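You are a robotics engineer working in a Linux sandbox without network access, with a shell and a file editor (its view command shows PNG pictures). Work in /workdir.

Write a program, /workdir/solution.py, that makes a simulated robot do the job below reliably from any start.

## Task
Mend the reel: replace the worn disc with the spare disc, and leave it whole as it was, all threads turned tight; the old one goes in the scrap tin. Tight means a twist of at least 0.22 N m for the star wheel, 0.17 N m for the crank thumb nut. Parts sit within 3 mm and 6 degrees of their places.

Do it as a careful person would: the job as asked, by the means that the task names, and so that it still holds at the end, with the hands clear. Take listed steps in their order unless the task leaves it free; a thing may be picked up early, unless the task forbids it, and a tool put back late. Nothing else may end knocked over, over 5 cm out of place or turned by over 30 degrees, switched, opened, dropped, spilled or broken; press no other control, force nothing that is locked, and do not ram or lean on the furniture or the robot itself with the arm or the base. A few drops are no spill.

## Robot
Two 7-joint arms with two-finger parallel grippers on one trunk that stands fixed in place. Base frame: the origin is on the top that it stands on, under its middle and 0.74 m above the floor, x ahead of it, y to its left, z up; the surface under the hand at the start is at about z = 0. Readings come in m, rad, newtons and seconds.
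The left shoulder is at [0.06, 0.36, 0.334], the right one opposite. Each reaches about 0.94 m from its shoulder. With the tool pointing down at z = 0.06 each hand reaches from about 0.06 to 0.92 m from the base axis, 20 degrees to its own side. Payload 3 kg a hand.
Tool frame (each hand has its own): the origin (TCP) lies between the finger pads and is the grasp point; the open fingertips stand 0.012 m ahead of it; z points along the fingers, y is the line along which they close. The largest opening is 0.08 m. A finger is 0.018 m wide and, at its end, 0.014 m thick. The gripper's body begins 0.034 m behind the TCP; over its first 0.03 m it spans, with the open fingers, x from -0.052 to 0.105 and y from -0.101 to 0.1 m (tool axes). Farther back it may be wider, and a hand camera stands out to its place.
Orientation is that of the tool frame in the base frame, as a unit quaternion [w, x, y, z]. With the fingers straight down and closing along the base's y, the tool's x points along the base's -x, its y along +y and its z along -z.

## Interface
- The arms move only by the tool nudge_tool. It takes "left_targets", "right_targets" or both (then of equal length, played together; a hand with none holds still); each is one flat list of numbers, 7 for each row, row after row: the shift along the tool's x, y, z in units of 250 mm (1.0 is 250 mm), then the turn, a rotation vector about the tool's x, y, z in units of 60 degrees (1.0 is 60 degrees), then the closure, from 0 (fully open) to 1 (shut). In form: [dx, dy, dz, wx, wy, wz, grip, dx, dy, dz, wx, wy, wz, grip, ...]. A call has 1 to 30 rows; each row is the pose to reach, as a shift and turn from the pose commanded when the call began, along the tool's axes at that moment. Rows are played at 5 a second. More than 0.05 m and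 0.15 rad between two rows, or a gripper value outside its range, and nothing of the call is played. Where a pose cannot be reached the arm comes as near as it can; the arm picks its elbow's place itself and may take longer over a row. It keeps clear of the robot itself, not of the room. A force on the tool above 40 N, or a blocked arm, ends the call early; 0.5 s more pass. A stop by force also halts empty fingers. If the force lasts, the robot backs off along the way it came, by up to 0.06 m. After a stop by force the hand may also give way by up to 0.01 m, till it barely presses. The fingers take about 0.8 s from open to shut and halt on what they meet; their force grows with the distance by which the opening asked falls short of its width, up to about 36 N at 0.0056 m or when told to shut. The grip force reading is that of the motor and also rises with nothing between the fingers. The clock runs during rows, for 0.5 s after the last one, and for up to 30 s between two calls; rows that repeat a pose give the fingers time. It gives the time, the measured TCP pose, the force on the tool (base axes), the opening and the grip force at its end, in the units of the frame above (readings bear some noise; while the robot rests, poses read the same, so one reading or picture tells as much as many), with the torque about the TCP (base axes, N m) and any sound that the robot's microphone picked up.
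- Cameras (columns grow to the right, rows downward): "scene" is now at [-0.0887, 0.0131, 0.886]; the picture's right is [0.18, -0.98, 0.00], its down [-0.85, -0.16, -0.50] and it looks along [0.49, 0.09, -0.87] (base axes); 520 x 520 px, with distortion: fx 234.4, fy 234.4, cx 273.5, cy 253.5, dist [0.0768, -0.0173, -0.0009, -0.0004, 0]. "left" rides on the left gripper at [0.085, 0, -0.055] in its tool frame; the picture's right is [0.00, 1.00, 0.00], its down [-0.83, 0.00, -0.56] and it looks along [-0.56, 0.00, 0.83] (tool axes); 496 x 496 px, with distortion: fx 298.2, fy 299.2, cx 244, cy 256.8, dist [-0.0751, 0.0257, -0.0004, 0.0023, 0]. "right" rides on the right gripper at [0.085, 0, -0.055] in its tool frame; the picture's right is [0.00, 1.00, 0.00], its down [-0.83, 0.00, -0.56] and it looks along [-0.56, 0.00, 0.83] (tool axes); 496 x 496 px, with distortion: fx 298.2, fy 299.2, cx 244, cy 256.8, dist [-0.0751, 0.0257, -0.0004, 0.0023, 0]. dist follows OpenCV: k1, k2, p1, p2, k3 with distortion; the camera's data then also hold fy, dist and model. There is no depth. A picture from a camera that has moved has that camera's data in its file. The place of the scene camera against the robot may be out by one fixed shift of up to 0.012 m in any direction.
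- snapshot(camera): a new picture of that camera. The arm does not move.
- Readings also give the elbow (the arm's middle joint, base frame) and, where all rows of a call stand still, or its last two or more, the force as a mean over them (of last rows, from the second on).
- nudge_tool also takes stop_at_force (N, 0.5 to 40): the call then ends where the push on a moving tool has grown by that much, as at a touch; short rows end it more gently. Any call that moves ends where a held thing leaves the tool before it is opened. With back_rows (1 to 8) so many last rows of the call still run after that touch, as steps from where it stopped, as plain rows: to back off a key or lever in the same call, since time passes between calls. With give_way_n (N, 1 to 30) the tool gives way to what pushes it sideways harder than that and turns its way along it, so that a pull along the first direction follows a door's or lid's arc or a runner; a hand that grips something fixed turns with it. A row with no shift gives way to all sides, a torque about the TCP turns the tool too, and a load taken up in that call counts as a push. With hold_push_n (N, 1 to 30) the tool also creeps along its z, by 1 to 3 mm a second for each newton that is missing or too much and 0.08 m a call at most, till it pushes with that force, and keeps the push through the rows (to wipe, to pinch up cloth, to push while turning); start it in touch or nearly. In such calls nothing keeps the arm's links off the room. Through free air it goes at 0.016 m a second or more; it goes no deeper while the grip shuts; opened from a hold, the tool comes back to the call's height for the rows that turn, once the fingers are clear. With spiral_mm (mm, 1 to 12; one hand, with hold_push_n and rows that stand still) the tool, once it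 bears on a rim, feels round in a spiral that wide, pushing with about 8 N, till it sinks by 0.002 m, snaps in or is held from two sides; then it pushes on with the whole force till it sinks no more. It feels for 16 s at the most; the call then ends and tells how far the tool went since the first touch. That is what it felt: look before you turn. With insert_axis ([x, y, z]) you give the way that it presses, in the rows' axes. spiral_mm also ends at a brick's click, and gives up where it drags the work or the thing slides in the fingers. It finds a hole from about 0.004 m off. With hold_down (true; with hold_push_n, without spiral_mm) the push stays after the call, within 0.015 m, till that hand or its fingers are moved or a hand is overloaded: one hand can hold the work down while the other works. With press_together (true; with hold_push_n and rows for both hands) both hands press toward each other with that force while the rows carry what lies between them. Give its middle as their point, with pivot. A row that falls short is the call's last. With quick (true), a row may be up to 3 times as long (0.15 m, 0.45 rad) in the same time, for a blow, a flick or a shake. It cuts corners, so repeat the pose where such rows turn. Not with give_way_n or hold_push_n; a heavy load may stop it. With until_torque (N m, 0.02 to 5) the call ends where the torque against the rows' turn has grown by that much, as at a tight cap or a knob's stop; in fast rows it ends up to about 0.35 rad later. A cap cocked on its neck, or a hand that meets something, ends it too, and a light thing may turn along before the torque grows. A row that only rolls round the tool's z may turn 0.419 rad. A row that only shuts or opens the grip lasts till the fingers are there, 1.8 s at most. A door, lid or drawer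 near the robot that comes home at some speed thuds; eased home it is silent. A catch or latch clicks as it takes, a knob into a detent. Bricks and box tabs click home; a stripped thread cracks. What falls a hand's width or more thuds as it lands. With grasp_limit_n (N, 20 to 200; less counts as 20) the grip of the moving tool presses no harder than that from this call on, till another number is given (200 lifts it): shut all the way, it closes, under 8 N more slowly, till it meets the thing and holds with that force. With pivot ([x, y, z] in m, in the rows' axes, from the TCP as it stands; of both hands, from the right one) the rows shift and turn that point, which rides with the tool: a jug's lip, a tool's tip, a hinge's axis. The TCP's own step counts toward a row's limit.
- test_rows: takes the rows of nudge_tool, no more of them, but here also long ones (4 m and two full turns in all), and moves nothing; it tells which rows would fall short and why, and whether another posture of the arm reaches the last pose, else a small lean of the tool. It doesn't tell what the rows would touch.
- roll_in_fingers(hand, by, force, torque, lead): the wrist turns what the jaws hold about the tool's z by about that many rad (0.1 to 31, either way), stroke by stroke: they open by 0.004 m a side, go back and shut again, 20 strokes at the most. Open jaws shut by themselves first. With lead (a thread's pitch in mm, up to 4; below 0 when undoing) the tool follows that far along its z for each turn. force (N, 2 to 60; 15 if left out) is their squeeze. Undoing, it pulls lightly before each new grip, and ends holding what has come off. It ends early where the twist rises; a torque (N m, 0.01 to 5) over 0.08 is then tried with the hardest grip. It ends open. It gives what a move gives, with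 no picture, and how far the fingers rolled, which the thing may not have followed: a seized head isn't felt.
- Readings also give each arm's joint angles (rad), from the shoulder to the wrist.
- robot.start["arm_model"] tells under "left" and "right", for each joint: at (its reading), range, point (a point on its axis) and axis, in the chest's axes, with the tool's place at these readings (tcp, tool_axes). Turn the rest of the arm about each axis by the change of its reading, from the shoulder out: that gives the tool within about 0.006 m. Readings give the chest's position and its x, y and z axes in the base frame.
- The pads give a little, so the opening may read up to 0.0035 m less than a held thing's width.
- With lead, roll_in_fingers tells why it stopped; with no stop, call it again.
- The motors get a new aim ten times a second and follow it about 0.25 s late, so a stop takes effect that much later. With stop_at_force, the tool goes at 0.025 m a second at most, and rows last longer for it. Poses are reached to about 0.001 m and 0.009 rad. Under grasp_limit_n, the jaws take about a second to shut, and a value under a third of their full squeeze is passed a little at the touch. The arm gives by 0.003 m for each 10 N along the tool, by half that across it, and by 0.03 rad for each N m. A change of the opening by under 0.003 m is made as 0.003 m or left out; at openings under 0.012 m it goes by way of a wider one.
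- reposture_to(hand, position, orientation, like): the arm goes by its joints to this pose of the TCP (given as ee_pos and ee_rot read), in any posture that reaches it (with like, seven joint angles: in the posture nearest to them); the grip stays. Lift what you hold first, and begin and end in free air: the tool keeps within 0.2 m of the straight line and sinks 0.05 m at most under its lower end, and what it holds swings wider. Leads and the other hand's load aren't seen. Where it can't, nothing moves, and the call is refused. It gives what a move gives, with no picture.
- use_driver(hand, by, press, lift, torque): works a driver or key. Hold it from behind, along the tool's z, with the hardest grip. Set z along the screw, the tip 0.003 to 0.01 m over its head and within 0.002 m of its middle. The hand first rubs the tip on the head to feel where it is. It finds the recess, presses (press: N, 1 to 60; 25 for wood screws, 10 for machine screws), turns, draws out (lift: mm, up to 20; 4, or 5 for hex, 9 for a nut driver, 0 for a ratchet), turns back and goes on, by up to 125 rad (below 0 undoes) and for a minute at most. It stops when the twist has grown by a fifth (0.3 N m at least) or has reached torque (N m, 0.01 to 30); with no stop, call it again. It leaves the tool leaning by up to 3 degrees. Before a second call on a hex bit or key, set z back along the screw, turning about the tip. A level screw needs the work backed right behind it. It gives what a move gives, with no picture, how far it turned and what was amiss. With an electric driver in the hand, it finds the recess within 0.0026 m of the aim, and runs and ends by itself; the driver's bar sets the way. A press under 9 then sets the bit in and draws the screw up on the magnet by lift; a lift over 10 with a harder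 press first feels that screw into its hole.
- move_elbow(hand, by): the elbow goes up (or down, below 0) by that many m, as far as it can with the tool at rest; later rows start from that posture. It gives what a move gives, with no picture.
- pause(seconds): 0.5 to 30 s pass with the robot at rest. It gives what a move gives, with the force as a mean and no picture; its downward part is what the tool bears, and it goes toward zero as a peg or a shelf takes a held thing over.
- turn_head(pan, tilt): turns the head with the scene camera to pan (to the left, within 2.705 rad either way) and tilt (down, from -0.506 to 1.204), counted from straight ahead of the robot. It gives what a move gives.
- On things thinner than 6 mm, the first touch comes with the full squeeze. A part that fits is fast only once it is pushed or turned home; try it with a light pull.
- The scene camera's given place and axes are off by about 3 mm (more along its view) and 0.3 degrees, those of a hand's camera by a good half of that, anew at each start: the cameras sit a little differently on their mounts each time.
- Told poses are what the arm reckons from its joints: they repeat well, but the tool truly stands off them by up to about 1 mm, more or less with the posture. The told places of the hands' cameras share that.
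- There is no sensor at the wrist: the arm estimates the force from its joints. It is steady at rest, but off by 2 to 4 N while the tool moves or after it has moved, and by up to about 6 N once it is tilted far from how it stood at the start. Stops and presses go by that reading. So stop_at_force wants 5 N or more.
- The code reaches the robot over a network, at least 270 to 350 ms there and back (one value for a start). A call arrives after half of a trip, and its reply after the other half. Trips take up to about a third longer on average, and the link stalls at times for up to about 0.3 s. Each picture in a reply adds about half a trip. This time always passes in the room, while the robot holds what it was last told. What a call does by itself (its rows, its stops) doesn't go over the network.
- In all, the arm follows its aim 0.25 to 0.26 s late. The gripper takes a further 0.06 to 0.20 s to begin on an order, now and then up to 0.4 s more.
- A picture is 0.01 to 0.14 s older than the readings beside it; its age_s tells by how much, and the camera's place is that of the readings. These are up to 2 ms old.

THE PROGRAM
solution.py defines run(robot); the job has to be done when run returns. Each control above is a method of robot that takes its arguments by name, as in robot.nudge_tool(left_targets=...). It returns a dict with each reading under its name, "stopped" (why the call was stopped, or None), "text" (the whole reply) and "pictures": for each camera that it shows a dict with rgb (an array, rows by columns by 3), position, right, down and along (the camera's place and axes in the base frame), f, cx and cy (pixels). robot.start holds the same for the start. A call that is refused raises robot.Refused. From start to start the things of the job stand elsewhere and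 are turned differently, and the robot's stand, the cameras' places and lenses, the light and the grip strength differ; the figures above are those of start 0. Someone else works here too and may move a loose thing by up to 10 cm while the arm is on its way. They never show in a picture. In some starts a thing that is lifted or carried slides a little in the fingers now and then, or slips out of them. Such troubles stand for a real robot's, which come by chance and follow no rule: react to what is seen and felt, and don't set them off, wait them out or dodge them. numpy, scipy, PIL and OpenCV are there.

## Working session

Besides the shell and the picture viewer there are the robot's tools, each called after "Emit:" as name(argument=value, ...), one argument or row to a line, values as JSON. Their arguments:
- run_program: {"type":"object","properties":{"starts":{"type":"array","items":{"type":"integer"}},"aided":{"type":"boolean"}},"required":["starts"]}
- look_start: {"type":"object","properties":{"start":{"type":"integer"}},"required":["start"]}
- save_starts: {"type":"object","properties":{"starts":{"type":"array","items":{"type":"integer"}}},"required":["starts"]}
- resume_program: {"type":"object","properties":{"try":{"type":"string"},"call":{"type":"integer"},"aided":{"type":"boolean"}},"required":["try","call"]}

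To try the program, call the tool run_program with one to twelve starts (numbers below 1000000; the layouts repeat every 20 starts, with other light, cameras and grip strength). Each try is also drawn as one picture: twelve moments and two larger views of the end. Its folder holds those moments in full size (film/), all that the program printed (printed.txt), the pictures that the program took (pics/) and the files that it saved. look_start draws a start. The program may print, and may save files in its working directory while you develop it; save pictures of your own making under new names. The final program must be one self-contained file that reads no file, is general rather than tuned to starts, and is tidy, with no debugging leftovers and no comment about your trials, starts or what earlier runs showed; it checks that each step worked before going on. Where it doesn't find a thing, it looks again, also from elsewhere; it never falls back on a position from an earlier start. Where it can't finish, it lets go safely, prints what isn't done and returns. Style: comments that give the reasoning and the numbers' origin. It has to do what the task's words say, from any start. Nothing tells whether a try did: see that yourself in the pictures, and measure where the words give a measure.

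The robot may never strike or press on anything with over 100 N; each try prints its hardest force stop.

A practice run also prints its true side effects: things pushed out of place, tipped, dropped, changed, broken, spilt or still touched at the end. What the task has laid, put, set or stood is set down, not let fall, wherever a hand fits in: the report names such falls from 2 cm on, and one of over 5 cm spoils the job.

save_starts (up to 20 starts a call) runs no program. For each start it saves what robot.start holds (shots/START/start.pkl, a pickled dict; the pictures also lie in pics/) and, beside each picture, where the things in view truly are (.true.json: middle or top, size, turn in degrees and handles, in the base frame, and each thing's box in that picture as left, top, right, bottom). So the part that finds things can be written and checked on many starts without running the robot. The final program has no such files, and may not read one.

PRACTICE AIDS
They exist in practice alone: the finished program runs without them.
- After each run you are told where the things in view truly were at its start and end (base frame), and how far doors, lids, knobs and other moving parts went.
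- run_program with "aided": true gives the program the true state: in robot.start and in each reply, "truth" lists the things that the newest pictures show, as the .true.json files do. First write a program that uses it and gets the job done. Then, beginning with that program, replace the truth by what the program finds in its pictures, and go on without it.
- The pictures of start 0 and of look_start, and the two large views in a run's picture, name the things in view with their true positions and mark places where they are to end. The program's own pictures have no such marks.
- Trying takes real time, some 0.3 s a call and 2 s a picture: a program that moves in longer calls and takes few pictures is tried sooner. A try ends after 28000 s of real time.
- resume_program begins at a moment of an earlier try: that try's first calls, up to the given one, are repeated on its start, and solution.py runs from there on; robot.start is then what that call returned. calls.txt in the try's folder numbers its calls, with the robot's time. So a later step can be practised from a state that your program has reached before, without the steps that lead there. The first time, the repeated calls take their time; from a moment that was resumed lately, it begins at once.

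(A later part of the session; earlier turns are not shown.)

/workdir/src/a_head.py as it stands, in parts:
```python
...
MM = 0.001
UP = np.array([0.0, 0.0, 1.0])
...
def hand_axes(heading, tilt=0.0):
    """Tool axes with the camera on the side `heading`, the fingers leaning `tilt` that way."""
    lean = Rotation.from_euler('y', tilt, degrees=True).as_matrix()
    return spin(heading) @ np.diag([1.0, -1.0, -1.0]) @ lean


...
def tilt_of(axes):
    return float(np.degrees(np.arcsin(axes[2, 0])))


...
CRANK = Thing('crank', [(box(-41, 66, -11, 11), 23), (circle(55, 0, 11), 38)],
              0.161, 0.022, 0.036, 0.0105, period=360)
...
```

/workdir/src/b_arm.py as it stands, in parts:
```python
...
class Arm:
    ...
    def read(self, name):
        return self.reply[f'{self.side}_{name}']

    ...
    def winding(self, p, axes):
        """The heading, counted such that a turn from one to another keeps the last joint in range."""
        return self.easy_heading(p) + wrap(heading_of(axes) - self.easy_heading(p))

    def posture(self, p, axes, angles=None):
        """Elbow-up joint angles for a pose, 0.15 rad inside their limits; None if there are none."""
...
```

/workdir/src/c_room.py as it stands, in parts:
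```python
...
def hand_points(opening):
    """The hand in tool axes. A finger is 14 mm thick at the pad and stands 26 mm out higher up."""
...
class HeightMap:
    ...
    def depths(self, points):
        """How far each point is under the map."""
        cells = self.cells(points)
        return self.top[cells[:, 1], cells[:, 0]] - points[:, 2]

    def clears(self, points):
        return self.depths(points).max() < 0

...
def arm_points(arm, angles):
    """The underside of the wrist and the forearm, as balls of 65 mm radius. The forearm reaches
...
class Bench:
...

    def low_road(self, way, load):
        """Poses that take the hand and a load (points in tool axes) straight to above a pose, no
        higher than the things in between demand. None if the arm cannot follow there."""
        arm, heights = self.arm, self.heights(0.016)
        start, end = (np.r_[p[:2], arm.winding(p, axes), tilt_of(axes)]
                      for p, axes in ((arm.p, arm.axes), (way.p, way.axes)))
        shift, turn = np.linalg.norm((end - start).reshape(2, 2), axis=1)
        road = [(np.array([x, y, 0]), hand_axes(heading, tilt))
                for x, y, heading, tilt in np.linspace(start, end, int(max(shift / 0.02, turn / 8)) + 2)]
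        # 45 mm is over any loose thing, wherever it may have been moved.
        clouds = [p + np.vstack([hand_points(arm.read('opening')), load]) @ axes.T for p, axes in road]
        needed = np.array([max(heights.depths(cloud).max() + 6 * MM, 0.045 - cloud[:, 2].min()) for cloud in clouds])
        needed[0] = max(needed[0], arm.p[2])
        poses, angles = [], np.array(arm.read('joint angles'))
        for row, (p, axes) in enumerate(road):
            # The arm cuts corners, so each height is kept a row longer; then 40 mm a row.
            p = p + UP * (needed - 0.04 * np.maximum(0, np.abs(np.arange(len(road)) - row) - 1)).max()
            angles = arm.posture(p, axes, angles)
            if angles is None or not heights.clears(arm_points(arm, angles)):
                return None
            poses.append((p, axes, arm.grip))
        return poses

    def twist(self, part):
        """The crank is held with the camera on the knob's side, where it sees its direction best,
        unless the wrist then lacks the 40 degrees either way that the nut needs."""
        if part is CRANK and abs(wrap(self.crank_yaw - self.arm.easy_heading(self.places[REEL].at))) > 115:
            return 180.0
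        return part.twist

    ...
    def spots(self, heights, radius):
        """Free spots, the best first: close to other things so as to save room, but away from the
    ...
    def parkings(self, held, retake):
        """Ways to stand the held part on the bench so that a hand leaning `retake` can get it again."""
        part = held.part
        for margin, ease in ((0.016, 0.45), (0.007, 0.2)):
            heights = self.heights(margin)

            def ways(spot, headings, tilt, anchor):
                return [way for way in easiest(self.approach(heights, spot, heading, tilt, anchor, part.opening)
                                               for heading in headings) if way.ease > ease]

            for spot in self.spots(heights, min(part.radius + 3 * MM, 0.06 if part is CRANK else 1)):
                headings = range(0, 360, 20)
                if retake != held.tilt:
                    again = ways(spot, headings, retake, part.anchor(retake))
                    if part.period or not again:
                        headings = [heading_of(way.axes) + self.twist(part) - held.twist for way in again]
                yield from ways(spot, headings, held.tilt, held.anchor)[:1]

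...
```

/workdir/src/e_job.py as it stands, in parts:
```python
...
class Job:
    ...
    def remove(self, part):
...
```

```bash
cd /workdir && sed -n 1,340p src/e_job.py
```

```text
# ---------------------------------------------------------------------------------------------
# The job

def lookouts(near):
    """Spots from over which the camera sees all that the arm can reach, the nearest first."""
    return sorted(grid((0.28, 0.8), (-0.24, 0.3), 0.24), key=lambda spot: np.linalg.norm(spot - near))


class Job:
    def __init__(self, robot):
        self.robot = robot
        self.arm = Arm(robot, 'right')
        self.bench = Bench(self.arm)
        self.places = self.bench.places
        self.missing = {}                   # things to search for, each with where to begin
        self.settled = []                   # parts that are where they are to end
        self.held = None
        self.tin_leans = [*OTHER_LEANS, LEAN]
        self.way = None                     # the latest approach
        self.ceiling = HOVER                # where the hand came down from, and goes back up to
        self.camera_shifts = []

    @property
    def shaft(self):
        return self.places[REEL].at

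    def load(self):
        """Where the held part is."""
        p, axes = self.arm.measured()
        return Place(p + axes @ self.held.anchor, heading_of(axes) + self.held.twist)

    # Getting about

    def swing(self, way):
        """High over everything to above a pose; whether the robot can come down to it from there."""
        self.arm.rise(self.ceiling)
        now = np.array(self.arm.read('joint angles'))
        if not self.bench.clear_swing(now, way.angles):
            detours = (via for via in self.bench.overlooks(way.above, 0.5)
                       if self.bench.clear_swing(now, via.angles) and self.bench.clear_swing(via.angles, way.angles))
            via = next(detours, None)
            if via is None or not self.arm.swing(via.above, via.axes, via.angles):
                return False
            self.ceiling = via.above[2]
        if not self.arm.swing(way.above, way.axes, way.angles):
            return False
        self.ceiling = way.above[2]
        return self.arm.can_follow(self.arm.line(way.p, 0.04))

    def carry(self, way):
        """The same with a load, but low and level, so that it has not far to fall should it slip."""
        arm, place = self.arm, self.load()
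        poses = self.bench.low_road(way, (np.vstack([place.at, *bodies_of(self.held.part, place)]) - arm.p) @ arm.axes)
        if not (poses and arm.can_follow(poses + [(way.p, way.axes, arm.grip)])):
            return False
        self.ceiling = min(self.ceiling, way.above[2])
        arm.play(arm.line(poses[0][0], 0.04) + poses + poses[-1:])
        arm.swing(arm.p, arm.axes, np.array(arm.read('joint angles')))     # only ends the kept pose's drift
        self.ceiling = way.above[2]
        return True

    def untroubled_first(self, ways):
        troubled = []
        for way in ways:
            if any(np.linalg.norm(way.p - bad.p) < 0.02 and way.axes[:, 1] @ bad.axes[:, 1] > 0.8
                   for bad in self.bench.troubled):
                troubled.append(way)
            else:
                yield way
        yield from troubled

    def go_over(self, ways):
        """Get to above the first of these poses that the robot can come down to; None if none."""
        low, high = tee(islice(self.untroubled_first(ways), 10))
        way = self.held and next(filter(self.carry, low), None) or next(filter(self.swing, high), None)
        self.way = way or self.way
        return way

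    def go_to_reel(self, part, anchor, headings):
        way = self.go_over(self.bench.at_reel(part, anchor, headings))
        if way is None:
            raise Trouble(f'the hand cannot get to the seat of the {part.name}')
        return way

    # Looking

    def look(self):
        """A picture from the hand. While the jaws are wide open it also tells how the camera sits."""
        picture = self.robot.snapshot(camera='right')['pictures']['right']
        hand = (*self.arm.measured(), self.arm.read('opening'))
        if hand[2] > 0.078:
            shift = camera_shift(View(picture), *hand)
            if shift is not None:
                self.camera_shifts.append(shift)
        view = View(picture, hand[1] @ np.median(self.camera_shifts or [np.zeros(3)], axis=0))
        return view.without(body for piece in FINGER for body in on_both_fingers(piece, *hand))

    def look_from(self, ways):
        way = self.go_over(ways)
        if way is None:
            raise Trouble('the hand cannot get over the bench')
        if way.p[2] < self.arm.p[2] - MM:
            self.arm.move(way.p)
        return self.look()

    def look_down(self, at, height=0.48):
        """From 0.48 m the picture takes in 0.4 m all round."""
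        return self.look_from(self.bench.overlooks(at, height))

    def look_at_shaft(self, headings):
        """With upright fingers over the shaft, the camera sees the stack at a slant."""
        way = self.go_to_reel(NUT, NUT.anchor(0), headings)
        self.arm.move(np.r_[way.p[:2], 0.23])
        return self.look()

    def all_but(self, thing, view):
        """Blank out whatever may hide a thing that is on the bench, or be taken for it. The tin
        stays, as the thing may lie in it."""
        others = {**self.places, self.held.part: self.load()} if self.held else self.places
        return view.without(body for other, place in others.items() if other not in (thing, TIN)
                            for body in bodies_of(other, place))

    def sight(self, thing, reach=0.012):
        """Check that a thing on the bench is about where it was, and note just where."""
        place = find(self.all_but(thing, self.look()), thing, self.places[thing], reach, 15)
        if place is None:
            raise Trouble(f'the {thing.name} is not where it was')
        self.places[thing] = place
        return place

    def sight_on_shaft(self, part, turn=15):
        """Check that a part is on the shaft, from another side too if need be; its direction."""
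        guess, aside = self.places[part], heading_of(self.arm.axes) + np.array([60, -60])
        place = (find(self.look(), part, guess, 2 * MM, turn)
                 or find(self.look_at_shaft(aside), part, guess, 2 * MM, turn))
        if place is None:
            raise Trouble(f'the {part.name} is not to be seen on the shaft')
        return place.yaw

    def search(self, thing, spots):
        """Look for a loose thing from over each spot in turn; a closer look has to bear it out."""
        far, near = (0.3, 0.2) if thing in SMALL else (0.48, 0.3)
        for spot in spots:
            rough = find_anywhere(self.all_but(thing, self.look_down(spot, far)), thing)
            fit = rough and likeliest(self.all_but(thing, self.look_down(rough.at, near)), thing, [rough.at],
                                      0.06 if thing is CRANK else 0.012, 0.33)
            if fit:
                pose, place = fit
                self.places[pose] = place
                if thing is not TIN and self.bench.in_tin(pose):
                    place.at[2] = TIN_FLOOR
                return True
        return False

    def search_shaft(self, part):
        """A part that slips over the shaft slides down to its seat, its thread or a ledge."""
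        view = self.look_at_shaft(ANY_HEADING)
        heights = [THREADS[part].start] if part in THREADS else np.arange(part.seat, STUD_TOP, 2 * MM)
        score, place = max((match(view, part, Place(self.shaft + z * UP), MM, 180) for z in heights),
                           key=itemgetter(0))
        if score > FOUND:
            z = place.at[2] if place.at[2] > heights[0] + 5 * MM else heights[0]
            self.places[part] = Place(self.shaft + z * UP, place.yaw)
        return score > FOUND

    def lose(self, thing):
        self.missing[thing.upright or thing] = self.places.pop(thing).at

    def take_stock(self):
        """Look over the loose things, and go after any that has slipped or that someone has moved."""
        loose = [thing for thing in self.places if thing not in (REEL, LEAFLET) and not self.bench.on_reel(thing)]
        while loose:
            first, middle = loose[0], self.places[loose[0]].at
            view = self.look_down(middle, 0.44)
            for thing in [other for other in loose if np.linalg.norm(self.places[other].at - middle) < 0.25]:
                place = find(self.all_but(thing, view), thing, self.places[thing], 0.012, 15, 0.3)
                if place:
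                    self.places[thing] = place
                    loose.remove(thing)
            if first in loose:
                self.lose(first)
                loose.remove(first)
        for thing, near in list(self.missing.items()):
            over_shaft = np.linalg.norm((near - self.shaft)[:2]) < 0.03
            if not (self.search(thing, [near]) or over_shaft and self.search_shaft(thing)
                    or self.search(thing, lookouts(near))):
                raise Trouble(f'the {thing.name} is nowhere to be seen')
            del self.missing[thing]

    def scenes(self):
        """Pictures of the scene camera; the arm may hide things in one, so it moves between them."""
        yield View(self.robot.start['pictures']['scene'])
        for spot in ((0.3, -0.35), (0.7, -0.35)):
            self.look_down(np.array(spot))
            yield View(self.robot.snapshot(camera='scene')['pictures']['scene'])

    def find_leaflet(self):
        """It is the one tall thing that the arm must keep off. The scene camera places it to 20 mm,
        and from 0.62 m up all of it is in the hand's picture."""
        rough = next(filter(None, (find_anywhere(scene, LEAFLET) for scene in self.scenes())), None)
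        if rough:
            self.places[LEAFLET] = find(self.look_down(rough.at, 0.62), LEAFLET, rough, 0.03, 5, 0.38) or rough

    def find_reel(self):
        spots = list(tinted_spots(next(self.scenes()), REEL))
        views = (self.look_down(spot) for spot in spots + lookouts(spots[0]))
        reel = next(filter(None, (find_anywhere(view, REEL) for view in views)), None)
        if reel is None:
            raise Trouble('the reel is nowhere to be seen')
        self.places[REEL] = reel
        self.places.update({part: Place(reel.at + part.seat * UP, reel.yaw) for part in STACK})

    def find_shaft(self):
        """Two close looks at the nut and the crank, with opposite headings: what is left of the
        camera's error then cancels."""
        seen, ways = [], self.bench.overlooks(self.shaft, 0.33)
        for heading in self.arm.easy_heading(self.shaft) + np.array([90, -90, 60, -120, 120, -60]):
            view = self.look_from(sorted(ways, key=lambda way: abs(wrap(heading_of(way.axes) - heading))))
            nut = find(view, NUT, self.places[NUT], 8 * MM, 0)
            crank = nut and find(view, CRANK, Place(nut.at + (CRANK.seat - NUT.seat) * UP), MM, 180)
            if crank:
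                seen.append((nut.at * [1, 1, 0], spin(crank.yaw)[:, 0]))
            if len(seen) == 2:
                break
        else:
            raise Trouble('the nut and the crank are not to be seen on the reel')
        self.places[REEL].at, direction = np.mean(seen, axis=0)
        self.bench.crank_yaw = bearing(direction)
        self.places.update({part: Place(self.shaft + part.seat * UP, self.bench.crank_yaw) for part in STACK})

    def survey(self):
        self.look()
        self.find_leaflet()
        self.find_reel()
        self.find_shaft()
        self.missing = dict.fromkeys((TIN, SPARE), self.shaft - [0, 0.1, 0])
        self.take_stock()

    # Holding and letting go

    def close_on(self, part, tilt, z):
        """Shut the jaws on a part whose underside is at height z."""
        # The pads have a recess, so they may read up to 5 mm less on the same part.
        if not -5 * MM < self.arm.jaws(0) - part.width < 2.5 * MM:
            self.arm.jaws(part.opening)
            raise Trouble(f'the jaws did not close on the {part.name}')
        p, axes = self.arm.measured()
        anchor = part.anchor(tilt)
        anchor += axes.T @ UP * (z - (p + axes @ anchor)[2])
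        self.held = Held(part, anchor, self.bench.twist(part), tilt)

    def off_in_grip(self):
        """How far the camera sees the held part from where it is taken to be, in tool axes."""
        held, expected = self.held, self.load()
        seen = find(self.look(), held.part, expected, 6 * MM, 10, 0.2)    # the pads hide some of it
        if seen is None or abs(wrap(seen.yaw - expected.yaw, held.part.period or 1)) > 5:
            raise Trouble(f'the {held.part.name} sits awry in the fingers')
        return self.arm.axes.T @ (seen.at - expected.at)

    def let_go(self, opening, place=None):
        part = self.held.part
        self.places[part] = place or self.load()
        self.arm.jaws(opening)
        self.held = None

    def lower(self, z):
        """Down until the load bears, which should be with its underside at z. Gives the rest of
        the way that was not made. A stop high up is tried twice, since noise can cause one."""
        for _ in range(2):
            self.arm.feel(self.arm.p[2] + z - self.load().at[2] - 4 * MM)
            short = self.load().at[2] - z
            if short < 3 * MM:
                break
        return short

    def set_down(self, retake):
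        """Stand the held part on the bench, where a hand leaning `retake` can get it again."""
        part = self.held.part
        way = self.go_over(self.bench.parkings(self.held, retake))
        if way is None:
            raise Trouble(f'there is no room for the {part.name}')
        self.arm.move(way.p + 0.045 * UP)
        if abs(self.lower(0.0)) > 8 * MM:
            raise Trouble(f'something is in the way of the {part.name}')
        place = self.load()
        self.let_go(part.opening, Place(place.at * [1, 1, 0], place.yaw))
        self.arm.move(self.arm.p + 0.05 * UP)
        self.sight(part)

    def pick_up(self, part, tilts):
        """Take a part from the bench, with the first of these leans that has room."""
        for tilt in tilts:
            way = self.go_over(self.bench.grips(part, tilt))
            if way:
                break
        else:
            raise Trouble(f'the hand cannot get at the {part.name}')
        arm, heading = self.arm, heading_of(way.axes)
        arm.jaws(part.opening)
        arm.move(way.p + 0.05 * UP)     # still over any loose thing, wherever it may have been moved
        place = self.sight(part)
        if part.period:
            heading += wrap(place.yaw - self.bench.twist(part) - heading, part.grip_period(tilt))
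        axes = hand_axes(heading, tilt)
        p = place.at - axes @ part.anchor(tilt)
        arm.steer(p + 0.035 * UP, axes)
        if not arm.feel(p[2]):
            if arm.p[2] > p[2] + 3 * MM:
                raise Trouble(f'the fingers met something over the {part.name}')
            arm.move(arm.p + MM * UP)
        self.sight(part, 4 * MM)
        self.close_on(part, tilt, place.at[2])
        self.held.twist = place.yaw - heading
        # The jaws have centred it along their line; across that the camera tells where it is. The
        # aim and this look each err by 0.5 mm, so up to there their mean is best.
        off = self.off_in_grip() * [1, 0, 1]
        self.held.anchor += off - np.clip(off / 2, -0.5 * MM, 0.5 * MM)
        del self.places[part]
        arm.move(arm.p + 0.04 * UP)

    def get(self, part):
        """Have a part in the hand as it must be held on the reel. Where the leaning hand has no
        room, another one first moves it into the open."""
        self.pick_up(part, (part.tilt, *OTHER_LEANS) if part.tilt else (0,))
        if self.held.tilt != part.tilt:
            self.set_down(part.tilt)
            self.pick_up(part, (part.tilt,))

    def stand_up(self, lying):
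        """Take a fallen part with the hand leaning one way and put it down leaning the other way.
        That leaves it some 20 degrees off upright, and it tips onto its foot by itself."""
        self.get(lying)
        way = self.go_over(self.bench.parkings(Held(lying, lying.anchor(BACK_LEAN), lying.twist, BACK_LEAN), BACK_LEAN))
        if way is None:
            raise Trouble(f'there is no room to stand up the {lying.upright.name}')
        self.arm.move(way.p + 0.06 * UP)
        self.lower(-0.02)
        self.let_go(lying.opening)
```

```bash
cd /workdir && sed -n 341,680p src/e_job.py
```

```text
        self.lose(lying)
        self.arm.feel(self.arm.p[2] + 0.05, 8)
        self.take_stock()

    # On the shaft

    def grip_on_reel(self, part, headings):
        way = self.go_to_reel(part, part.anchor(part.tilt), headings)
        self.arm.jaws(part.opening)
        self.arm.move(np.r_[way.p[:2], 0.22])
        z = self.places[part].at[2]
        if not any(self.arm.feel(way.p[2] + z - part.seat, force) for force in (8, 6)):
            raise Trouble(f'the fingers met something over the {part.name}')
        self.close_on(part, part.tilt, z)

    def lift_off(self):
        """Draw the held part up the shaft, feeling round wherever its bore catches on a ledge."""
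        arm = self.arm
        top = arm.p[2] + STUD_TOP + 0.014 - self.load().at[2]
        self.places.pop(self.held.part, None)
        for _ in range(5):
            if arm.p[2] > top or arm.feel(top, 6):
                return
            arm.spiral(UP)
        raise Lost(f'the {self.held.part.name} sticks on the shaft')

    def slide_on(self, z, slack):
        """Bring the held part down the shaft till its underside is at z, feeling round on each ledge."""
        for _ in range(5):
            if self.lower(z) < slack:
                return
            self.arm.spiral(-UP)
        raise Trouble(f'the {self.held.part.name} does not go down the shaft')

    def offer(self, headings):
        """Hold the part just over the shaft, and check that it has not slid in the fingers."""
        arm, held = self.arm, self.held
        way = self.go_to_reel(held.part, held.anchor, headings)
        arm.move(way.p + (STUD_TOP + 0.014 - held.part.seat) * UP)
        if np.linalg.norm(self.off_in_grip()[[0, 2]]) > 2.5 * MM:
            raise Trouble(f'the {held.part.name} slid in the fingers')

    # Threads

    def stroke_middle(self, part):
        if part is NUT:
            return self.bench.crank_yaw - self.bench.twist(CRANK)
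        return self.arm.easy_heading(self.shaft)

    def feel_axis(self, part):
        """Shut jaws centre on a threaded part, which tells where the shaft is along their line."""
        p, axes = self.arm.measured()
        line = axes[:, 1] * [1, 1, 0]
        off = line @ (p - self.shaft) + part.aside
        self.places[REEL].at = self.shaft + 0.2 * np.clip(off, -1.5 * MM, 1.5 * MM) * line

    def regrip(self, part, back):
        """Open, roll back and shut again, on a part that the thread holds."""
        arm, z = self.arm, self.places[part].at[2]
        axes = hand_axes(heading_of(arm.axes) + back)
        p = self.shaft + z * UP - axes @ part.anchor(0)
        loose = 1 - part.opening / 0.08
        self.held = None
        arm.play([(arm.p, arm.axes, loose)] + [(q, turned, loose) for q, turned, _ in arm.roll(back)]
                 + [(p, axes, loose)] * 2)
        self.close_on(part, 0, z)
        self.feel_axis(part)

    def turn(self, part, angle, **options):
        """Turn the held part on its thread (above 0 undoes it), following its climb."""
        arm, thread, z = self.arm, THREADS[part], self.places[part].at[2]
        halfway = heading_of(arm.axes) + angle / 2

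        def height(turn):
            return np.clip(z + turn * (thread.start - part.seat) / thread.length, part.seat, thread.start)

        whole = arm.play(arm.orbit(self.shaft, angle, height(angle) - z), **options)
        made = angle / 2 + wrap(heading_of(arm.axes) - halfway)
        self.places[part] = Place(self.shaft + height(made) * UP, self.load().yaw)
        return whole

    def turn_to_seat(self, part):
        thread = THREADS[part]
        return thread.length * (self.places[part].at[2] - part.seat) / (thread.start - part.seat)

    def comes_away(self):
        """A pull of 3 mm is 10 N on a thread that still holds, and the hand then hardly rises."""
        arm = self.arm
        low = np.r_[arm.p[:2], arm.measured()[0][2]]
        arm.play([(low + 3 * MM * UP, arm.axes, arm.grip)] * 2)
        free = arm.measured()[0][2] - low[2] > 1.6 * MM and arm.feel(low[2] + 7 * MM, 6)
        if not free:
            arm.play([(low, arm.axes, arm.grip)] * 2)
        return free

    def take_hold(self, part, heading):
        """Grip a part that is on its thread, about this heading."""
        if part is STAR:
            self.go_to_reel(part, part.anchor(0), [heading])
            self.arm.move(np.r_[self.arm.p[:2], 0.22])
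            heading += wrap(self.sight_on_shaft(part, 36) - part.twist - heading, part.period)
        self.grip_on_reel(part, [heading])

    def unscrew(self, part):
        thread = THREADS[part]
        self.take_hold(part, self.stroke_middle(part) - thread.sweep / 2)
        for _ in range(int(1.6 * thread.length / thread.sweep)):
            self.turn(part, thread.sweep)
            self.feel_axis(part)
            if self.turn_to_seat(part) > 0.7 * thread.length and self.comes_away():
                return
            self.regrip(part, -thread.sweep)
        raise Trouble(f'the {part.name} does not come off')

    def start_thread(self, part):
        """Lay the held part on its thread and give it a first stroke, till a pull finds it fast."""
        thread = THREADS[part]
        for _ in range(4):
            self.offer([self.stroke_middle(part) + thread.sweep / 2])
            self.slide_on(thread.start, 1.5 * MM)
            self.arm.move(self.arm.p - MM * UP)     # about 3 N, to let the thread bite
            self.places[part] = Place(self.shaft + thread.start * UP)
            self.turn(part, -thread.sweep)
            if not self.comes_away():
                return
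            self.lift_off()
        raise Trouble(f'the thread does not take the {part.name}')

    def nip_up(self, part):
        """Small steps, read at rest, till the twist is well over what is asked or the pads slip.
        At the seat it grows by 0.025 N m a degree or more."""
        readings = [self.arm.read('torque')[2]]
        for _ in range(12):
            self.turn(part, -3)
            readings.append(self.arm.read('torque')[2])
            if np.mean(readings[-2:]) > readings[0] + THREADS[part].tight + 0.1:
                return

    def released_twist(self, part):
        """The torque reading drifts by 0.1 N m and more as the arm moves, but hardly at rest. So
        the twist is what it drops by when only the jaws open; that errs by about 0.07 N m."""
        loaded = self.arm.read('torque')[2]
        self.arm.jaws(part.opening)
        return loaded - self.arm.read('torque')[2]

    def tighten(self, part):
        """Whole strokes till just before the seat, then short ones till the twist is there."""
        thread, twists = THREADS[part], [0.0] * 3
        first = self.stroke_middle(part) + thread.sweep / 2
        for _ in range(int(thread.length / thread.sweep) + 14):
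            back = wrap(first - heading_of(self.arm.axes) - 120) + 120
            self.regrip(part, back - wrap(back, part.period) if part.period else back)
            free = min(self.turn_to_seat(part) - 15, thread.sweep)
            if free < 6:
                self.nip_up(part)
            elif self.turn(part, -free, until_torque=0.5):
                continue
            twists.append(self.released_twist(part))
            # One measure must pass the mark by far; several in a row, each after more turning, by less.
            if any(np.mean(twists[-count:]) > thread.tight + 0.3 / count ** 2 for count in (1, 2, 3)):
                break
        else:
            raise Trouble(f'the {part.name} does not get tight')
        if self.places[part].at[2] > part.seat + 2 * MM:
            raise Trouble(f'the {part.name} binds above its seat')
        print(f'The {part.name} is tight at {max(twists):.2f} N m.')

    # The steps

    def headings(self, part):
        return [self.bench.crank_yaw - self.bench.twist(part)] if part is CRANK else range(0, 360, 15)

    def remove(self, part):
        if part in THREADS:
            self.unscrew(part)
        else:
            self.grip_on_reel(part, self.headings(part))
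        self.lift_off()
        self.off_in_grip()
        if part is not WORN:
            self.set_down(part.tilt)

    def scrap(self, part):
        """Lay the disc in the tin. If the hand has no room there, take the disc with another lean."""
        if not self.bench.in_tin(part):
            if not self.held:
                self.pick_up(part, (tilt for tilt in self.tin_leans
                                    if any(self.bench.into_tin(Held(part, part.anchor(tilt), 0, tilt)))))
            way = self.go_over(self.bench.into_tin(self.held))
            if way is None:
                self.tin_leans.remove(self.held.tilt)
                self.set_down(0)
                return
            self.lay_in_tin(way)
        if self.bench.in_tin(part):
            del self.places[part]
            self.settled.append(part)

    def lay_in_tin(self, way):
        """The way leaves the rim only 4 mm, so it is planned anew if the tin is 3 mm off."""
        part, planned = self.held.part, self.places[TIN].at
        self.arm.move(way.p + 0.06 * UP)
        off = self.sight(TIN).at - planned
        if np.linalg.norm(off) > 3 * MM:
            return
        self.arm.move(way.p + off + 0.045 * UP)
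        self.sight(TIN, 4 * MM)
        self.arm.feel(way.p[2] - MM)
        if self.load().at[2] > TIN_FLOOR + 0.016:
            raise Trouble('the hand met something over the tin')
        self.let_go(TIN_OPENING, Place(self.load().at * [1, 1, 0] + TIN_FLOOR * UP))
        self.arm.feel(self.arm.p[2] + 0.05)
        self.sight(TIN)
        self.sight(part, 0.03)

    def fit(self, part):
        if not self.bench.on_reel(part):
            self.get(part)
            if part in THREADS:
                self.start_thread(part)
        elif part in THREADS:
            self.take_hold(part, self.stroke_middle(part) - THREADS[part].sweep / 2)
        else:
            self.grip_on_reel(part, self.headings(part))
            self.lift_off()
        if part in THREADS:
            self.tighten(part)
        else:
            self.offer(self.headings(part))
            self.slide_on(part.seat, 3 * MM)
        self.let_go(part.opening, Place(self.shaft + part.seat * UP, self.load().yaw))
        self.arm.feel(0.22, 8)
        self.sight_on_shaft(part)
        # The task allows the crank 6 degrees, and the camera errs by under 1. The nut can drag it.
        if part in (CRANK, NUT) and abs(wrap(self.sight_on_shaft(CRANK) - self.bench.crank_yaw)) > 5:
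            self.settled = [other for other in self.settled if other is not CRANK]
            raise Trouble('the crank has turned out of its place')
        self.settled.append(part)

    def check_tin(self):
        """Someone may have moved the tin since the disc went in."""
        self.take_stock()
        middle = self.places[TIN].at + TIN_FLOOR * UP
        if not find(self.look_down(middle, 0.3), WORN, Place(middle), 0.03, 0):
            self.settled.remove(WORN)
            self.missing[WORN] = middle
            raise Trouble('the worn disc is not in the tin')

    def next_step(self):
        """What is to do next follows from where the parts are; None when all of them are settled."""
        for lying in FALLEN:
            if lying in self.places:
                return self.stand_up, lying
        due = next((part for part in REBUILD if part not in self.settled), None)
        for part in STACK:
            if self.bench.on_reel(part) and part is not due and part not in self.settled:
                return self.remove, part
        if WORN not in self.settled:
            return self.scrap, WORN
        return due and (self.fit, due)

    # When a step has gone wrong

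    def get_clear(self, trouble):
        """Back the hand off. A part stays where it stands by itself; any other comes along."""
        arm, held = self.arm, self.held
        if held and (isinstance(trouble, Lost) or arm.read('opening') < held.part.width / 2):
            self.let_go(held.part.opening)
            self.lose(held.part)
        elif held and held.part in self.places:
            self.let_go(held.part.opening, self.places[held.part])
        elif held and np.linalg.norm((self.load().at - self.shaft)[:2]) < 0.01:
            self.lift_off()
        arm.feel(max(arm.p[2], min(arm.p[2] + 0.06, self.ceiling)), 12)

    def recover(self, trouble):
        """Get back to an empty hand, with the place of every thing known. The next try comes from
        another side, unless a slip was all."""
        if self.way and not isinstance(trouble, Lost):
            self.bench.troubled.append(self.way)
        self.get_clear(trouble)
        if self.held:
            self.set_down(0 if self.held.part is WORN else self.held.part.tilt)
        self.take_stock()

    def mend(self):
        """The job has 15 to 17 steps; any one of them may go wrong six times."""
        trouble, todo, setbacks = None, None, Counter()
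        for _ in range(80):
            try:
                if trouble:
                    self.recover(trouble)
                if self.bench.crank_yaw is None:
                    self.survey()
                trouble, todo = None, self.next_step()
                if todo is None:
                    self.check_tin()
                    return
                step, part = todo
                step(part)
            except (Trouble, self.robot.Refused) as setback:
                trouble = setback
                setbacks[todo] += 1
                if setbacks[todo] > 6:
                    raise
                print(f'Setback: {trouble}')
        raise Trouble('the steps lead nowhere')

    def give_up(self, trouble):
        """Set down what the hand holds, or failing that let go of it where it is."""
        try:
            self.get_clear(trouble)
            if self.held:
                self.set_down(0)
        except (Trouble, self.robot.Refused):
            if self.held:
                self.lower(0.0)
                self.let_go(self.held.part.opening)

    def carry_out(self):
        try:
            # The left hand waits before its shoulder, over everything.
            Arm(self.robot, 'left').move(np.array([0.30, 0.50, 0.45]))
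            self.mend()
            print('The reel is mended, and the worn disc is in the tin.')
        except (Trouble, self.robot.Refused) as trouble:
            left = [part.name for part in (WORN, *REBUILD) if part not in self.settled]
            print(f'Stopped, as {trouble}. Not in place: {", ".join(left) or "nothing"}.')
            self.give_up(trouble)
        self.arm.rise(self.ceiling)


def run(robot):
    Job(robot).carry_out()
```

```bash
cd /workdir && cat dev/build.py dev/road_test.py; ls dev; cat dev/keep.sh
```

```text
"""build.py MODE [run step]: MODE dev | final"""
import sys,pickle,glob,os
S='/workdir/src/'; D='/workdir/dev/'; mode=sys.argv[1]; rd=lambda f: open(f).read()
out='\n\n\n'.join(rd(S+f).strip('\n') for f in ('a_head.py','b_arm.py','c_room.py','d_see.py','e_job.py'))+'\n'
res='None'
if len(sys.argv)>2:
    d=glob.glob(f'/workdir/data/{sys.argv[2]}')[0]; st=pickle.load(open(d+'/dev.pkl','rb'))['states'][int(sys.argv[3])]; st.update(eval(os.environ.get('EXTRA','{}'))); res=repr(st); print(d,'call',st['call'])
if mode=='dev': out+=f'\nRESUME = {res}\nTOPPLE = {os.environ.get("TOPPLE","").split(",")}\n'+rd(D+'harness.py')
open('/workdir/solution.py','w').write(out)
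from vlib import *
import plan_test as pt, time, sys, json
from itertools import islice
np.set_printoptions(suppress=True,precision=2,linewidth=200)
exec(open('plan_test.py').read().split("exec(src)")[1].split("def desc")[0])
def put(arm,p,axes,w):
    arm.p,arm.axes=p,axes; a=arm.posture(p,axes); arm.reply=dict(arm.reply); arm.reply['right_joint angles']=a.tolist(); arm.reply['right_opening']=w
def go(b,held,ways,tag):
    arm=b.arm; pl=Place(arm.p+arm.axes@held.anchor,heading_of(arm.axes)+held.twist); load=(np.vstack([pl.at,*bodies_of(held.part,pl)])-arm.p)@arm.axes; first=None; t0=time.time()
    for i,w in enumerate(islice(ways,10)):
        first=first or w; r=b.low_road(w,load)
        if r:
            z=np.array([(p+a@held.anchor) for p,a,_ in r]); high=(z[:,2]>0.12).sum()
            out.append(f'{tag}:{i}/{len(r)}r/{high}h/{z[:,2].max():.2f}/{time.time()-t0:.0f}s'); return w
    out.append(f'{tag}:'+('SWING' if first else 'NONE')); return first
for s in map(int,sys.argv[1:]):
    b=layout(s); arm=b.arm; out=[]; hs=lambda p:range(0,360,15) if p is not CRANK else [b.crank_yaw-b.twist(p)]
    def park(held,retake):
        w=go(b,held,b.parkings(held,retake),held.part.name[:4]); b.places[held.part]=Place((w.p+w.axes@held.anchor)*[1,1,0],heading_of(w.axes)+held.twist)
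    def pick(p,tilts):
        for t in tilts:
            w=next(b.grips(p,t),None)
            if w: break
        del b.places[p]; put(arm,w.p+0.04*UP,w.axes,p.width); return Held(p,p.anchor(t),b.twist(p),t)
    for p in STACK:
        w=b.at_reel(p,p.anchor(p.tilt),hs(p))[0]; put(arm,w.p+(0.19-p.seat)*UP,w.axes,p.width)
        del b.places[p]; held=Held(p,p.anchor(p.tilt),b.twist(p),p.tilt)
        if p is WORN: go(b,held,b.into_tin(held),'tin')
        else: park(held,p.tilt)
    out.append('\n    ')
    for p in REBUILD:
        held=pick(p,(p.tilt,*OTHER_LEANS))
        if held.tilt!=p.tilt: park(held,p.tilt); held=pick(p,(p.tilt,))
        go(b,held,b.at_reel(p,held.anchor,hs(p)),p.name[:4]); b.places[p]=Place(b.places[REEL].at+p.seat*UP,b.crank_yaw)
    print(s,*out,flush=True)
build.py
cam.py
d45.py
d54.py
d55.py
d56.py
d57.py
d58.py
d59.py
ds.py
e1.py
e10.py
e11.py
e12.py
e13.py
e14.py
e15.py
e16.py
e17.py
e18.py
e19.py
e2.py
e20.py
e3.py
e4.py
e5.py
e6.py
e7.py
e8.py
e9.py
harness.py
keep.sh
lib0.py
lib1.py
lint.py
mkexp.py
mont.py
plan_test.py
road_test.py
shifts.pkl
slides.py
stub.py
t18.py
t_arm.py
t_over.py
tq.py
tq2.py
v1.py
v10.py
v11.py
v12.py
v13.py
v14.py
v15.py
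v16.py
v17.py
v18.py
v2.py
v3.py
v4.py
v5.py
v6.py
v7.py
v8.py
v9.py
vlib.py
ways.pkl
#!/bin/bash
# copy the pictures of runs into data/
for d in /workdir/runs/$1_*; do n=$(basename $d); mkdir -p /workdir/data/$n; cp -r $d/pics $d/dev.pkl $d/trace.txt $d/printed.txt /workdir/data/$n/ 2>/dev/null; done; du -sh /workdir/data
```

```bash
cd /workdir && cp -r src src_036 && python - <<'EOF'
import re
p='/workdir/src/c_room.py'; s=open(p).read()
a=s.index("    def low_road(self, way, load):"); b=s.index("    def twist(self, part):")
new='''    def road(self, corners, load, heights):
        """Poses that take the hand and a load (points in tool axes) through these corners, each an
        (x, y, heading, tilt), no higher than the things on the way demand. None if the arm cannot."""
        arm, stations = self.arm, corners[:1]
        for start, end in zip(corners, corners[1:]):
            shift, turn = np.linalg.norm((end - start).reshape(2, 2), axis=1)
            stations += list(np.linspace(start, end, int(max(shift / 0.02, turn / 8)) + 2)[1:])
        level_poses = [(np.array([x, y, 0]), hand_axes(heading, tilt)) for x, y, heading, tilt in stations]
        hand = np.vstack([hand_points(arm.read('opening')), load])
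        # 45 mm is over any loose thing, wherever it may have been moved.
        needed = np.array([max(heights.depths(cloud).max() + 6 * MM, 0.045 - cloud[:, 2].min())
                           for cloud in (p + hand @ axes.T for p, axes in level_poses)])
        needed[0] = max(needed[0], arm.p[2])
        poses, angles = [], np.array(arm.read('joint angles'))
        for row, (p, axes) in enumerate(level_poses):
            # The arm cuts corners, so each height is kept a row longer; then 40 mm a row.
            p = p + UP * (needed - 0.04 * np.maximum(0, np.abs(np.arange(len(needed)) - row) - 1)).max()
            angles = arm.posture(p, axes, angles)
            if angles is None or not heights.clears(arm_points(arm, angles)):
                return None
            poses.append((p, axes, arm.grip))
        return poses

    def low_road(self, way, load):
        """The lowest of three roads to above a pose: turning on the way, before it or after it."""
        arm, heights = self.arm, self.heights(0.016)
        start, end = (np.r_[p[:2], arm.winding(p, axes), tilt_of(axes)]
                      for p, axes in ((arm.p, arm.axes), (way.p, way.axes)))
        roads = (self.road([start, *corner, end], load, heights)
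                 for corner in ([], [np.r_[start[:2], end[2:]]], [np.r_[end[:2], start[2:]]]))
        return min(filter(None, roads), key=lambda poses: sum(p[2] ** 2 for p, _, _ in poses), default=None)

'''
s=s[:a]+new+s[b:]
s=s.replace('''            for spot in self.spots(heights, min(part.radius + 3 * MM, 0.06 if part is CRANK else 1)):''','''            for spot in self.spots(heights, part.radius):''')
open(p,'w').write(s)
p='/workdir/src/e_job.py'; s=open(p).read()
s=s.replace("                self.tin_leans.remove(self.held.tilt)\n","                self.tin_leans.sort(key=lambda tilt: tilt == self.held.tilt)\n")
open(p,'w').write(s)
EOF
grep -n "radius" src/c_room.py; cd dev; (python road_test.py 0 1 3 5 7 8 9 10 > /tmp/r1.txt 2>&1 &  python road_test.py 11 12 13 14 15 16 18 19 > /tmp/r2.txt 2>&1; wait); cat /tmp/r1.txt /tmp/r2.txt
```

```text
70:    """The underside of the wrist and the forearm, as balls of 65 mm radius. The forearm reaches
199:    def spots(self, heights, radius):
206:        grid = np.mgrid[0.18:min(ahead, 0.8) - radius:0.02, -0.36:0.29:0.02].reshape(2, -1).T
214:        return [np.r_[grid[i], 0.0] for i in np.argsort(cost) if room[i] > radius + 0.02]
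226:            for spot in self.spots(heights, part.radius):
0 thum:0/28r/25h/0.21/1s cran:0/24r/7h/0.19/2s star:0/31r/6h/0.19/2s slee:0/35r/24h/0.19/2s cove:0/24r/24h/0.27/3s pres:0/47r/19h/0.20/4s tin:0/34r/9h/0.19/1s 
     spar:0/25r/10h/0.19/1s pres:0/48r/19h/0.20/1s cove:0/25r/25h/0.27/1s slee:0/35r/24h/0.19/1s star:0/31r/6h/0.19/1s cran:0/24r/7h/0.19/1s thum:0/29r/25h/0.21/0s
1 thum:0/7r/7h/0.21/1s cran:0/21r/7h/0.19/1s star:0/9r/6h/0.19/1s slee:0/10r/5h/0.19/1s cove:0/36r/10h/0.19/1s pres:0/43r/9h/0.19/1s tin:0/35r/33h/0.19/1s 
     spar:0/15r/9h/0.19/0s pres:0/43r/9h/0.19/1s cove:0/36r/10h/0.19/1s slee:0/12r/5h/0.19/0s star:0/9r/6h/0.19/0s cran:0/21r/7h/0.19/0s thum:0/7r/7h/0.21/0s
3 thum:3/17r/16h/0.20/2s cran:0/25r/17h/0.19/4s star:0/7r/6h/0.19/0s slee:0/22r/6h/0.19/1s cove:0/23r/9h/0.19/2s pres:0/26r/26h/0.28/2s tin:0/13r/10h/0.19/1s 
     spar:0/13r/9h/0.19/0s pres:0/26r/26h/0.28/1s cove:0/23r/9h/0.19/1s slee:0/22r/6h/0.19/1s star:0/7r/6h/0.19/0s cran:0/25r/17h/0.19/1s thum:0/17r/16h/0.20/1s
5 thum:0/18r/11h/0.21/1s cran:0/24r/7h/0.19/4s star:1/7r/6h/0.19/0s slee:0/15r/13h/0.19/3s cove:0/22r/8h/0.19/1s pres:0/45r/36h/0.22/2s tin:0/29r/13h/0.19/1s 
     spar:0/12r/10h/0.19/0s pres:0/27r/24h/0.21/1s cove:0/22r/8h/0.19/1s slee:0/15r/13h/0.19/0s star:0/7r/6h/0.19/0s cran:0/24r/7h/0.19/1s thum:0/18r/9h/0.21/1s
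7 thum:0/36r/17h/0.21/1s cran:0/17r/7h/0.19/1s star:0/22r/8h/0.19/1s slee:0/42r/8h/0.19/1s cove:0/27r/11h/0.19/1s pres:0/45r/9h/0.19/1s tin:0/36r/10h/0.19/1s 
     spar:SWING pres:0/46r/9h/0.19/1s cove:0/23r/10h/0.19/1s slee:0/42r/8h/0.19/1s star:0/22r/8h/0.19/1s cran:0/17r/7h/0.19/1s thum:0/38r/17h/0.21/1s
8 thum:0/29r/9h/0.21/1s cran:0/28r/22h/0.23/3s star:0/38r/8h/0.19/1s slee:0/29r/21h/0.26/4s cove:0/27r/6h/0.19/2s pres:0/23r/8h/0.19/3s tin:0/38r/6h/0.19/1s 
     spar:0/17r/6h/0.19/1s pres:0/32r/6h/0.19/1s cove:0/27r/6h/0.19/1s slee:0/29r/21h/0.26/1s star:0/38r/8h/0.19/1s cran:0/28r/22h/0.23/1s thum:0/27r/9h/0.21/1s
9 thum:0/24r/17h/0.20/2s cran:0/23r/6h/0.19/2s star:0/27r/6h/0.19/3s slee:0/22r/8h/0.19/2s cove:0/27r/6h/0.19/3s pres:0/35r/5h/0.19/3s tin:0/19r/5h/0.19/1s 
     spar:0/20r/0h/0.04/5s spar:0/26r/15h/0.21/1s pres:0/30r/5h/0.19/1s cove:0/27r/6h/0.19/1s slee:0/22r/8h/0.19/1s star:0/27r/6h/0.19/1s cran:0/23r/6h/0.19/1s thum:0/23r/17h/0.20/1s
10 thum:2/7r/6h/0.21/1s cran:0/18r/10h/0.19/2s star:0/20r/8h/0.19/1s slee:0/19r/9h/0.19/3s cove:0/20r/9h/0.19/1s pres:0/24r/9h/0.19/1s tin:0/11r/11h/0.19/1s 
     spar:SWING pres:0/24r/9h/0.19/1s cove:0/20r/8h/0.19/1s slee:0/19r/9h/0.19/1s star:0/20r/6h/0.19/1s cran:0/18r/10h/0.19/1s thum:0/7r/6h/0.21/0s
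11 thum:0/19r/15h/0.21/1s cran:0/24r/7h/0.19/3s star:0/31r/9h/0.19/2s slee:0/22r/19h/0.23/6s cove:0/22r/8h/0.19/3s pres:0/47r/21h/0.20/4s tin:0/13r/9h/0.19/1s 
     spar:SWING pres:0/48r/21h/0.20/1s cove:0/22r/8h/0.19/1s slee:0/22r/19h/0.23/1s star:0/31r/9h/0.19/1s cran:0/24r/7h/0.19/1s thum:0/19r/14h/0.21/1s
12 thum:0/13r/13h/0.21/1s cran:0/17r/13h/0.19/3s star:0/7r/6h/0.19/0s slee:0/23r/9h/0.19/3s cove:1/51r/9h/0.19/1s pres:0/54r/9h/0.19/1s tin:0/19r/10h/0.19/1s 
     spar:0/39r/9h/0.19/1s pres:0/54r/9h/0.19/1s cove:0/51r/9h/0.19/2s slee:0/24r/6h/0.19/1s star:0/7r/6h/0.19/0s cran:0/17r/13h/0.19/1s thum:0/12r/12h/0.21/0s
13 thum:0/28r/25h/0.21/1s cran:0/19r/7h/0.19/1s star:0/22r/6h/0.19/1s slee:0/35r/24h/0.19/3s cove:0/20r/8h/0.19/1s pres:0/27r/9h/0.19/2s tin:0/25r/9h/0.19/1s 
     spar:0/12r/10h/0.19/0s pres:0/27r/10h/0.19/1s cove:0/20r/8h/0.19/1s slee:0/35r/24h/0.19/1s star:0/22r/6h/0.19/1s cran:0/19r/7h/0.19/1s thum:0/29r/25h/0.21/0s
14 thum:0/19r/12h/0.20/1s cran:0/31r/7h/0.19/1s star:0/12r/7h/0.19/1s slee:0/8r/6h/0.19/0s cove:0/38r/9h/0.19/1s pres:0/41r/10h/0.19/1s tin:0/51r/40h/0.19/1s 
     spar:0/40r/37h/0.19/0s pres:0/40r/10h/0.19/1s cove:0/37r/9h/0.19/1s slee:0/8r/6h/0.19/0s star:0/12r/7h/0.19/0s cran:0/31r/7h/0.19/1s thum:0/20r/12h/0.20/0s
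15 thum:0/8r/8h/0.21/0s cran:0/15r/7h/0.19/1s star:0/14r/6h/0.19/1s slee:0/16r/5h/0.19/1s cove:0/15r/10h/0.19/1s pres:0/45r/9h/0.19/1s tin:0/27r/17h/0.19/1s 
     spar:0/18r/0h/0.05/1s spar:0/17r/9h/0.19/1s pres:0/47r/9h/0.19/1s cove:0/15r/10h/0.19/0s slee:0/16r/5h/0.19/1s star:0/14r/6h/0.19/0s cran:0/15r/7h/0.19/1s thum:0/8r/8h/0.21/0s
16 thum:0/18r/18h/0.23/2s cran:0/25r/7h/0.19/6s star:0/20r/10h/0.19/2s slee:0/24r/5h/0.19/1s cove:0/26r/6h/0.19/4s pres:0/24r/16h/0.23/3s tin:0/16r/5h/0.19/1s 
     spar:0/9r/6h/0.19/0s pres:0/24r/16h/0.24/1s cove:0/26r/6h/0.19/1s slee:0/24r/5h/0.19/1s star:0/24r/16h/0.23/1s cran:0/25r/7h/0.19/1s thum:0/18r/18h/0.23/1s
18 thum:0/20r/20h/0.23/1s cran:0/31r/7h/0.19/3s star:0/22r/5h/0.19/3s slee:0/37r/15h/0.19/1s cove:0/15r/9h/0.19/4s pres:0/21r/9h/0.19/2s tin:NONE 
     spar:0/20r/13h/0.19/1s pres:0/21r/9h/0.19/1s cove:0/15r/9h/0.19/0s slee:0/37r/15h/0.19/1s star:0/22r/5h/0.19/1s cran:0/31r/7h/0.19/1s thum:0/18r/18h/0.23/1s
19 thum:0/24r/21h/0.21/1s cran:0/28r/6h/0.19/3s star:0/22r/6h/0.19/2s slee:0/31r/20h/0.19/3s cove:0/24r/9h/0.19/2s pres:0/47r/9h/0.19/2s tin:0/13r/9h/0.19/1s 
     spar:0/19r/14h/0.19/1s pres:0/48r/9h/0.19/1s cove:0/24r/9h/0.19/1s slee:0/31r/20h/0.19/1s star:0/22r/6h/0.19/1s cran:0/28r/6h/0.19/1s thum:0/25r/21h/0.21/0s
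```

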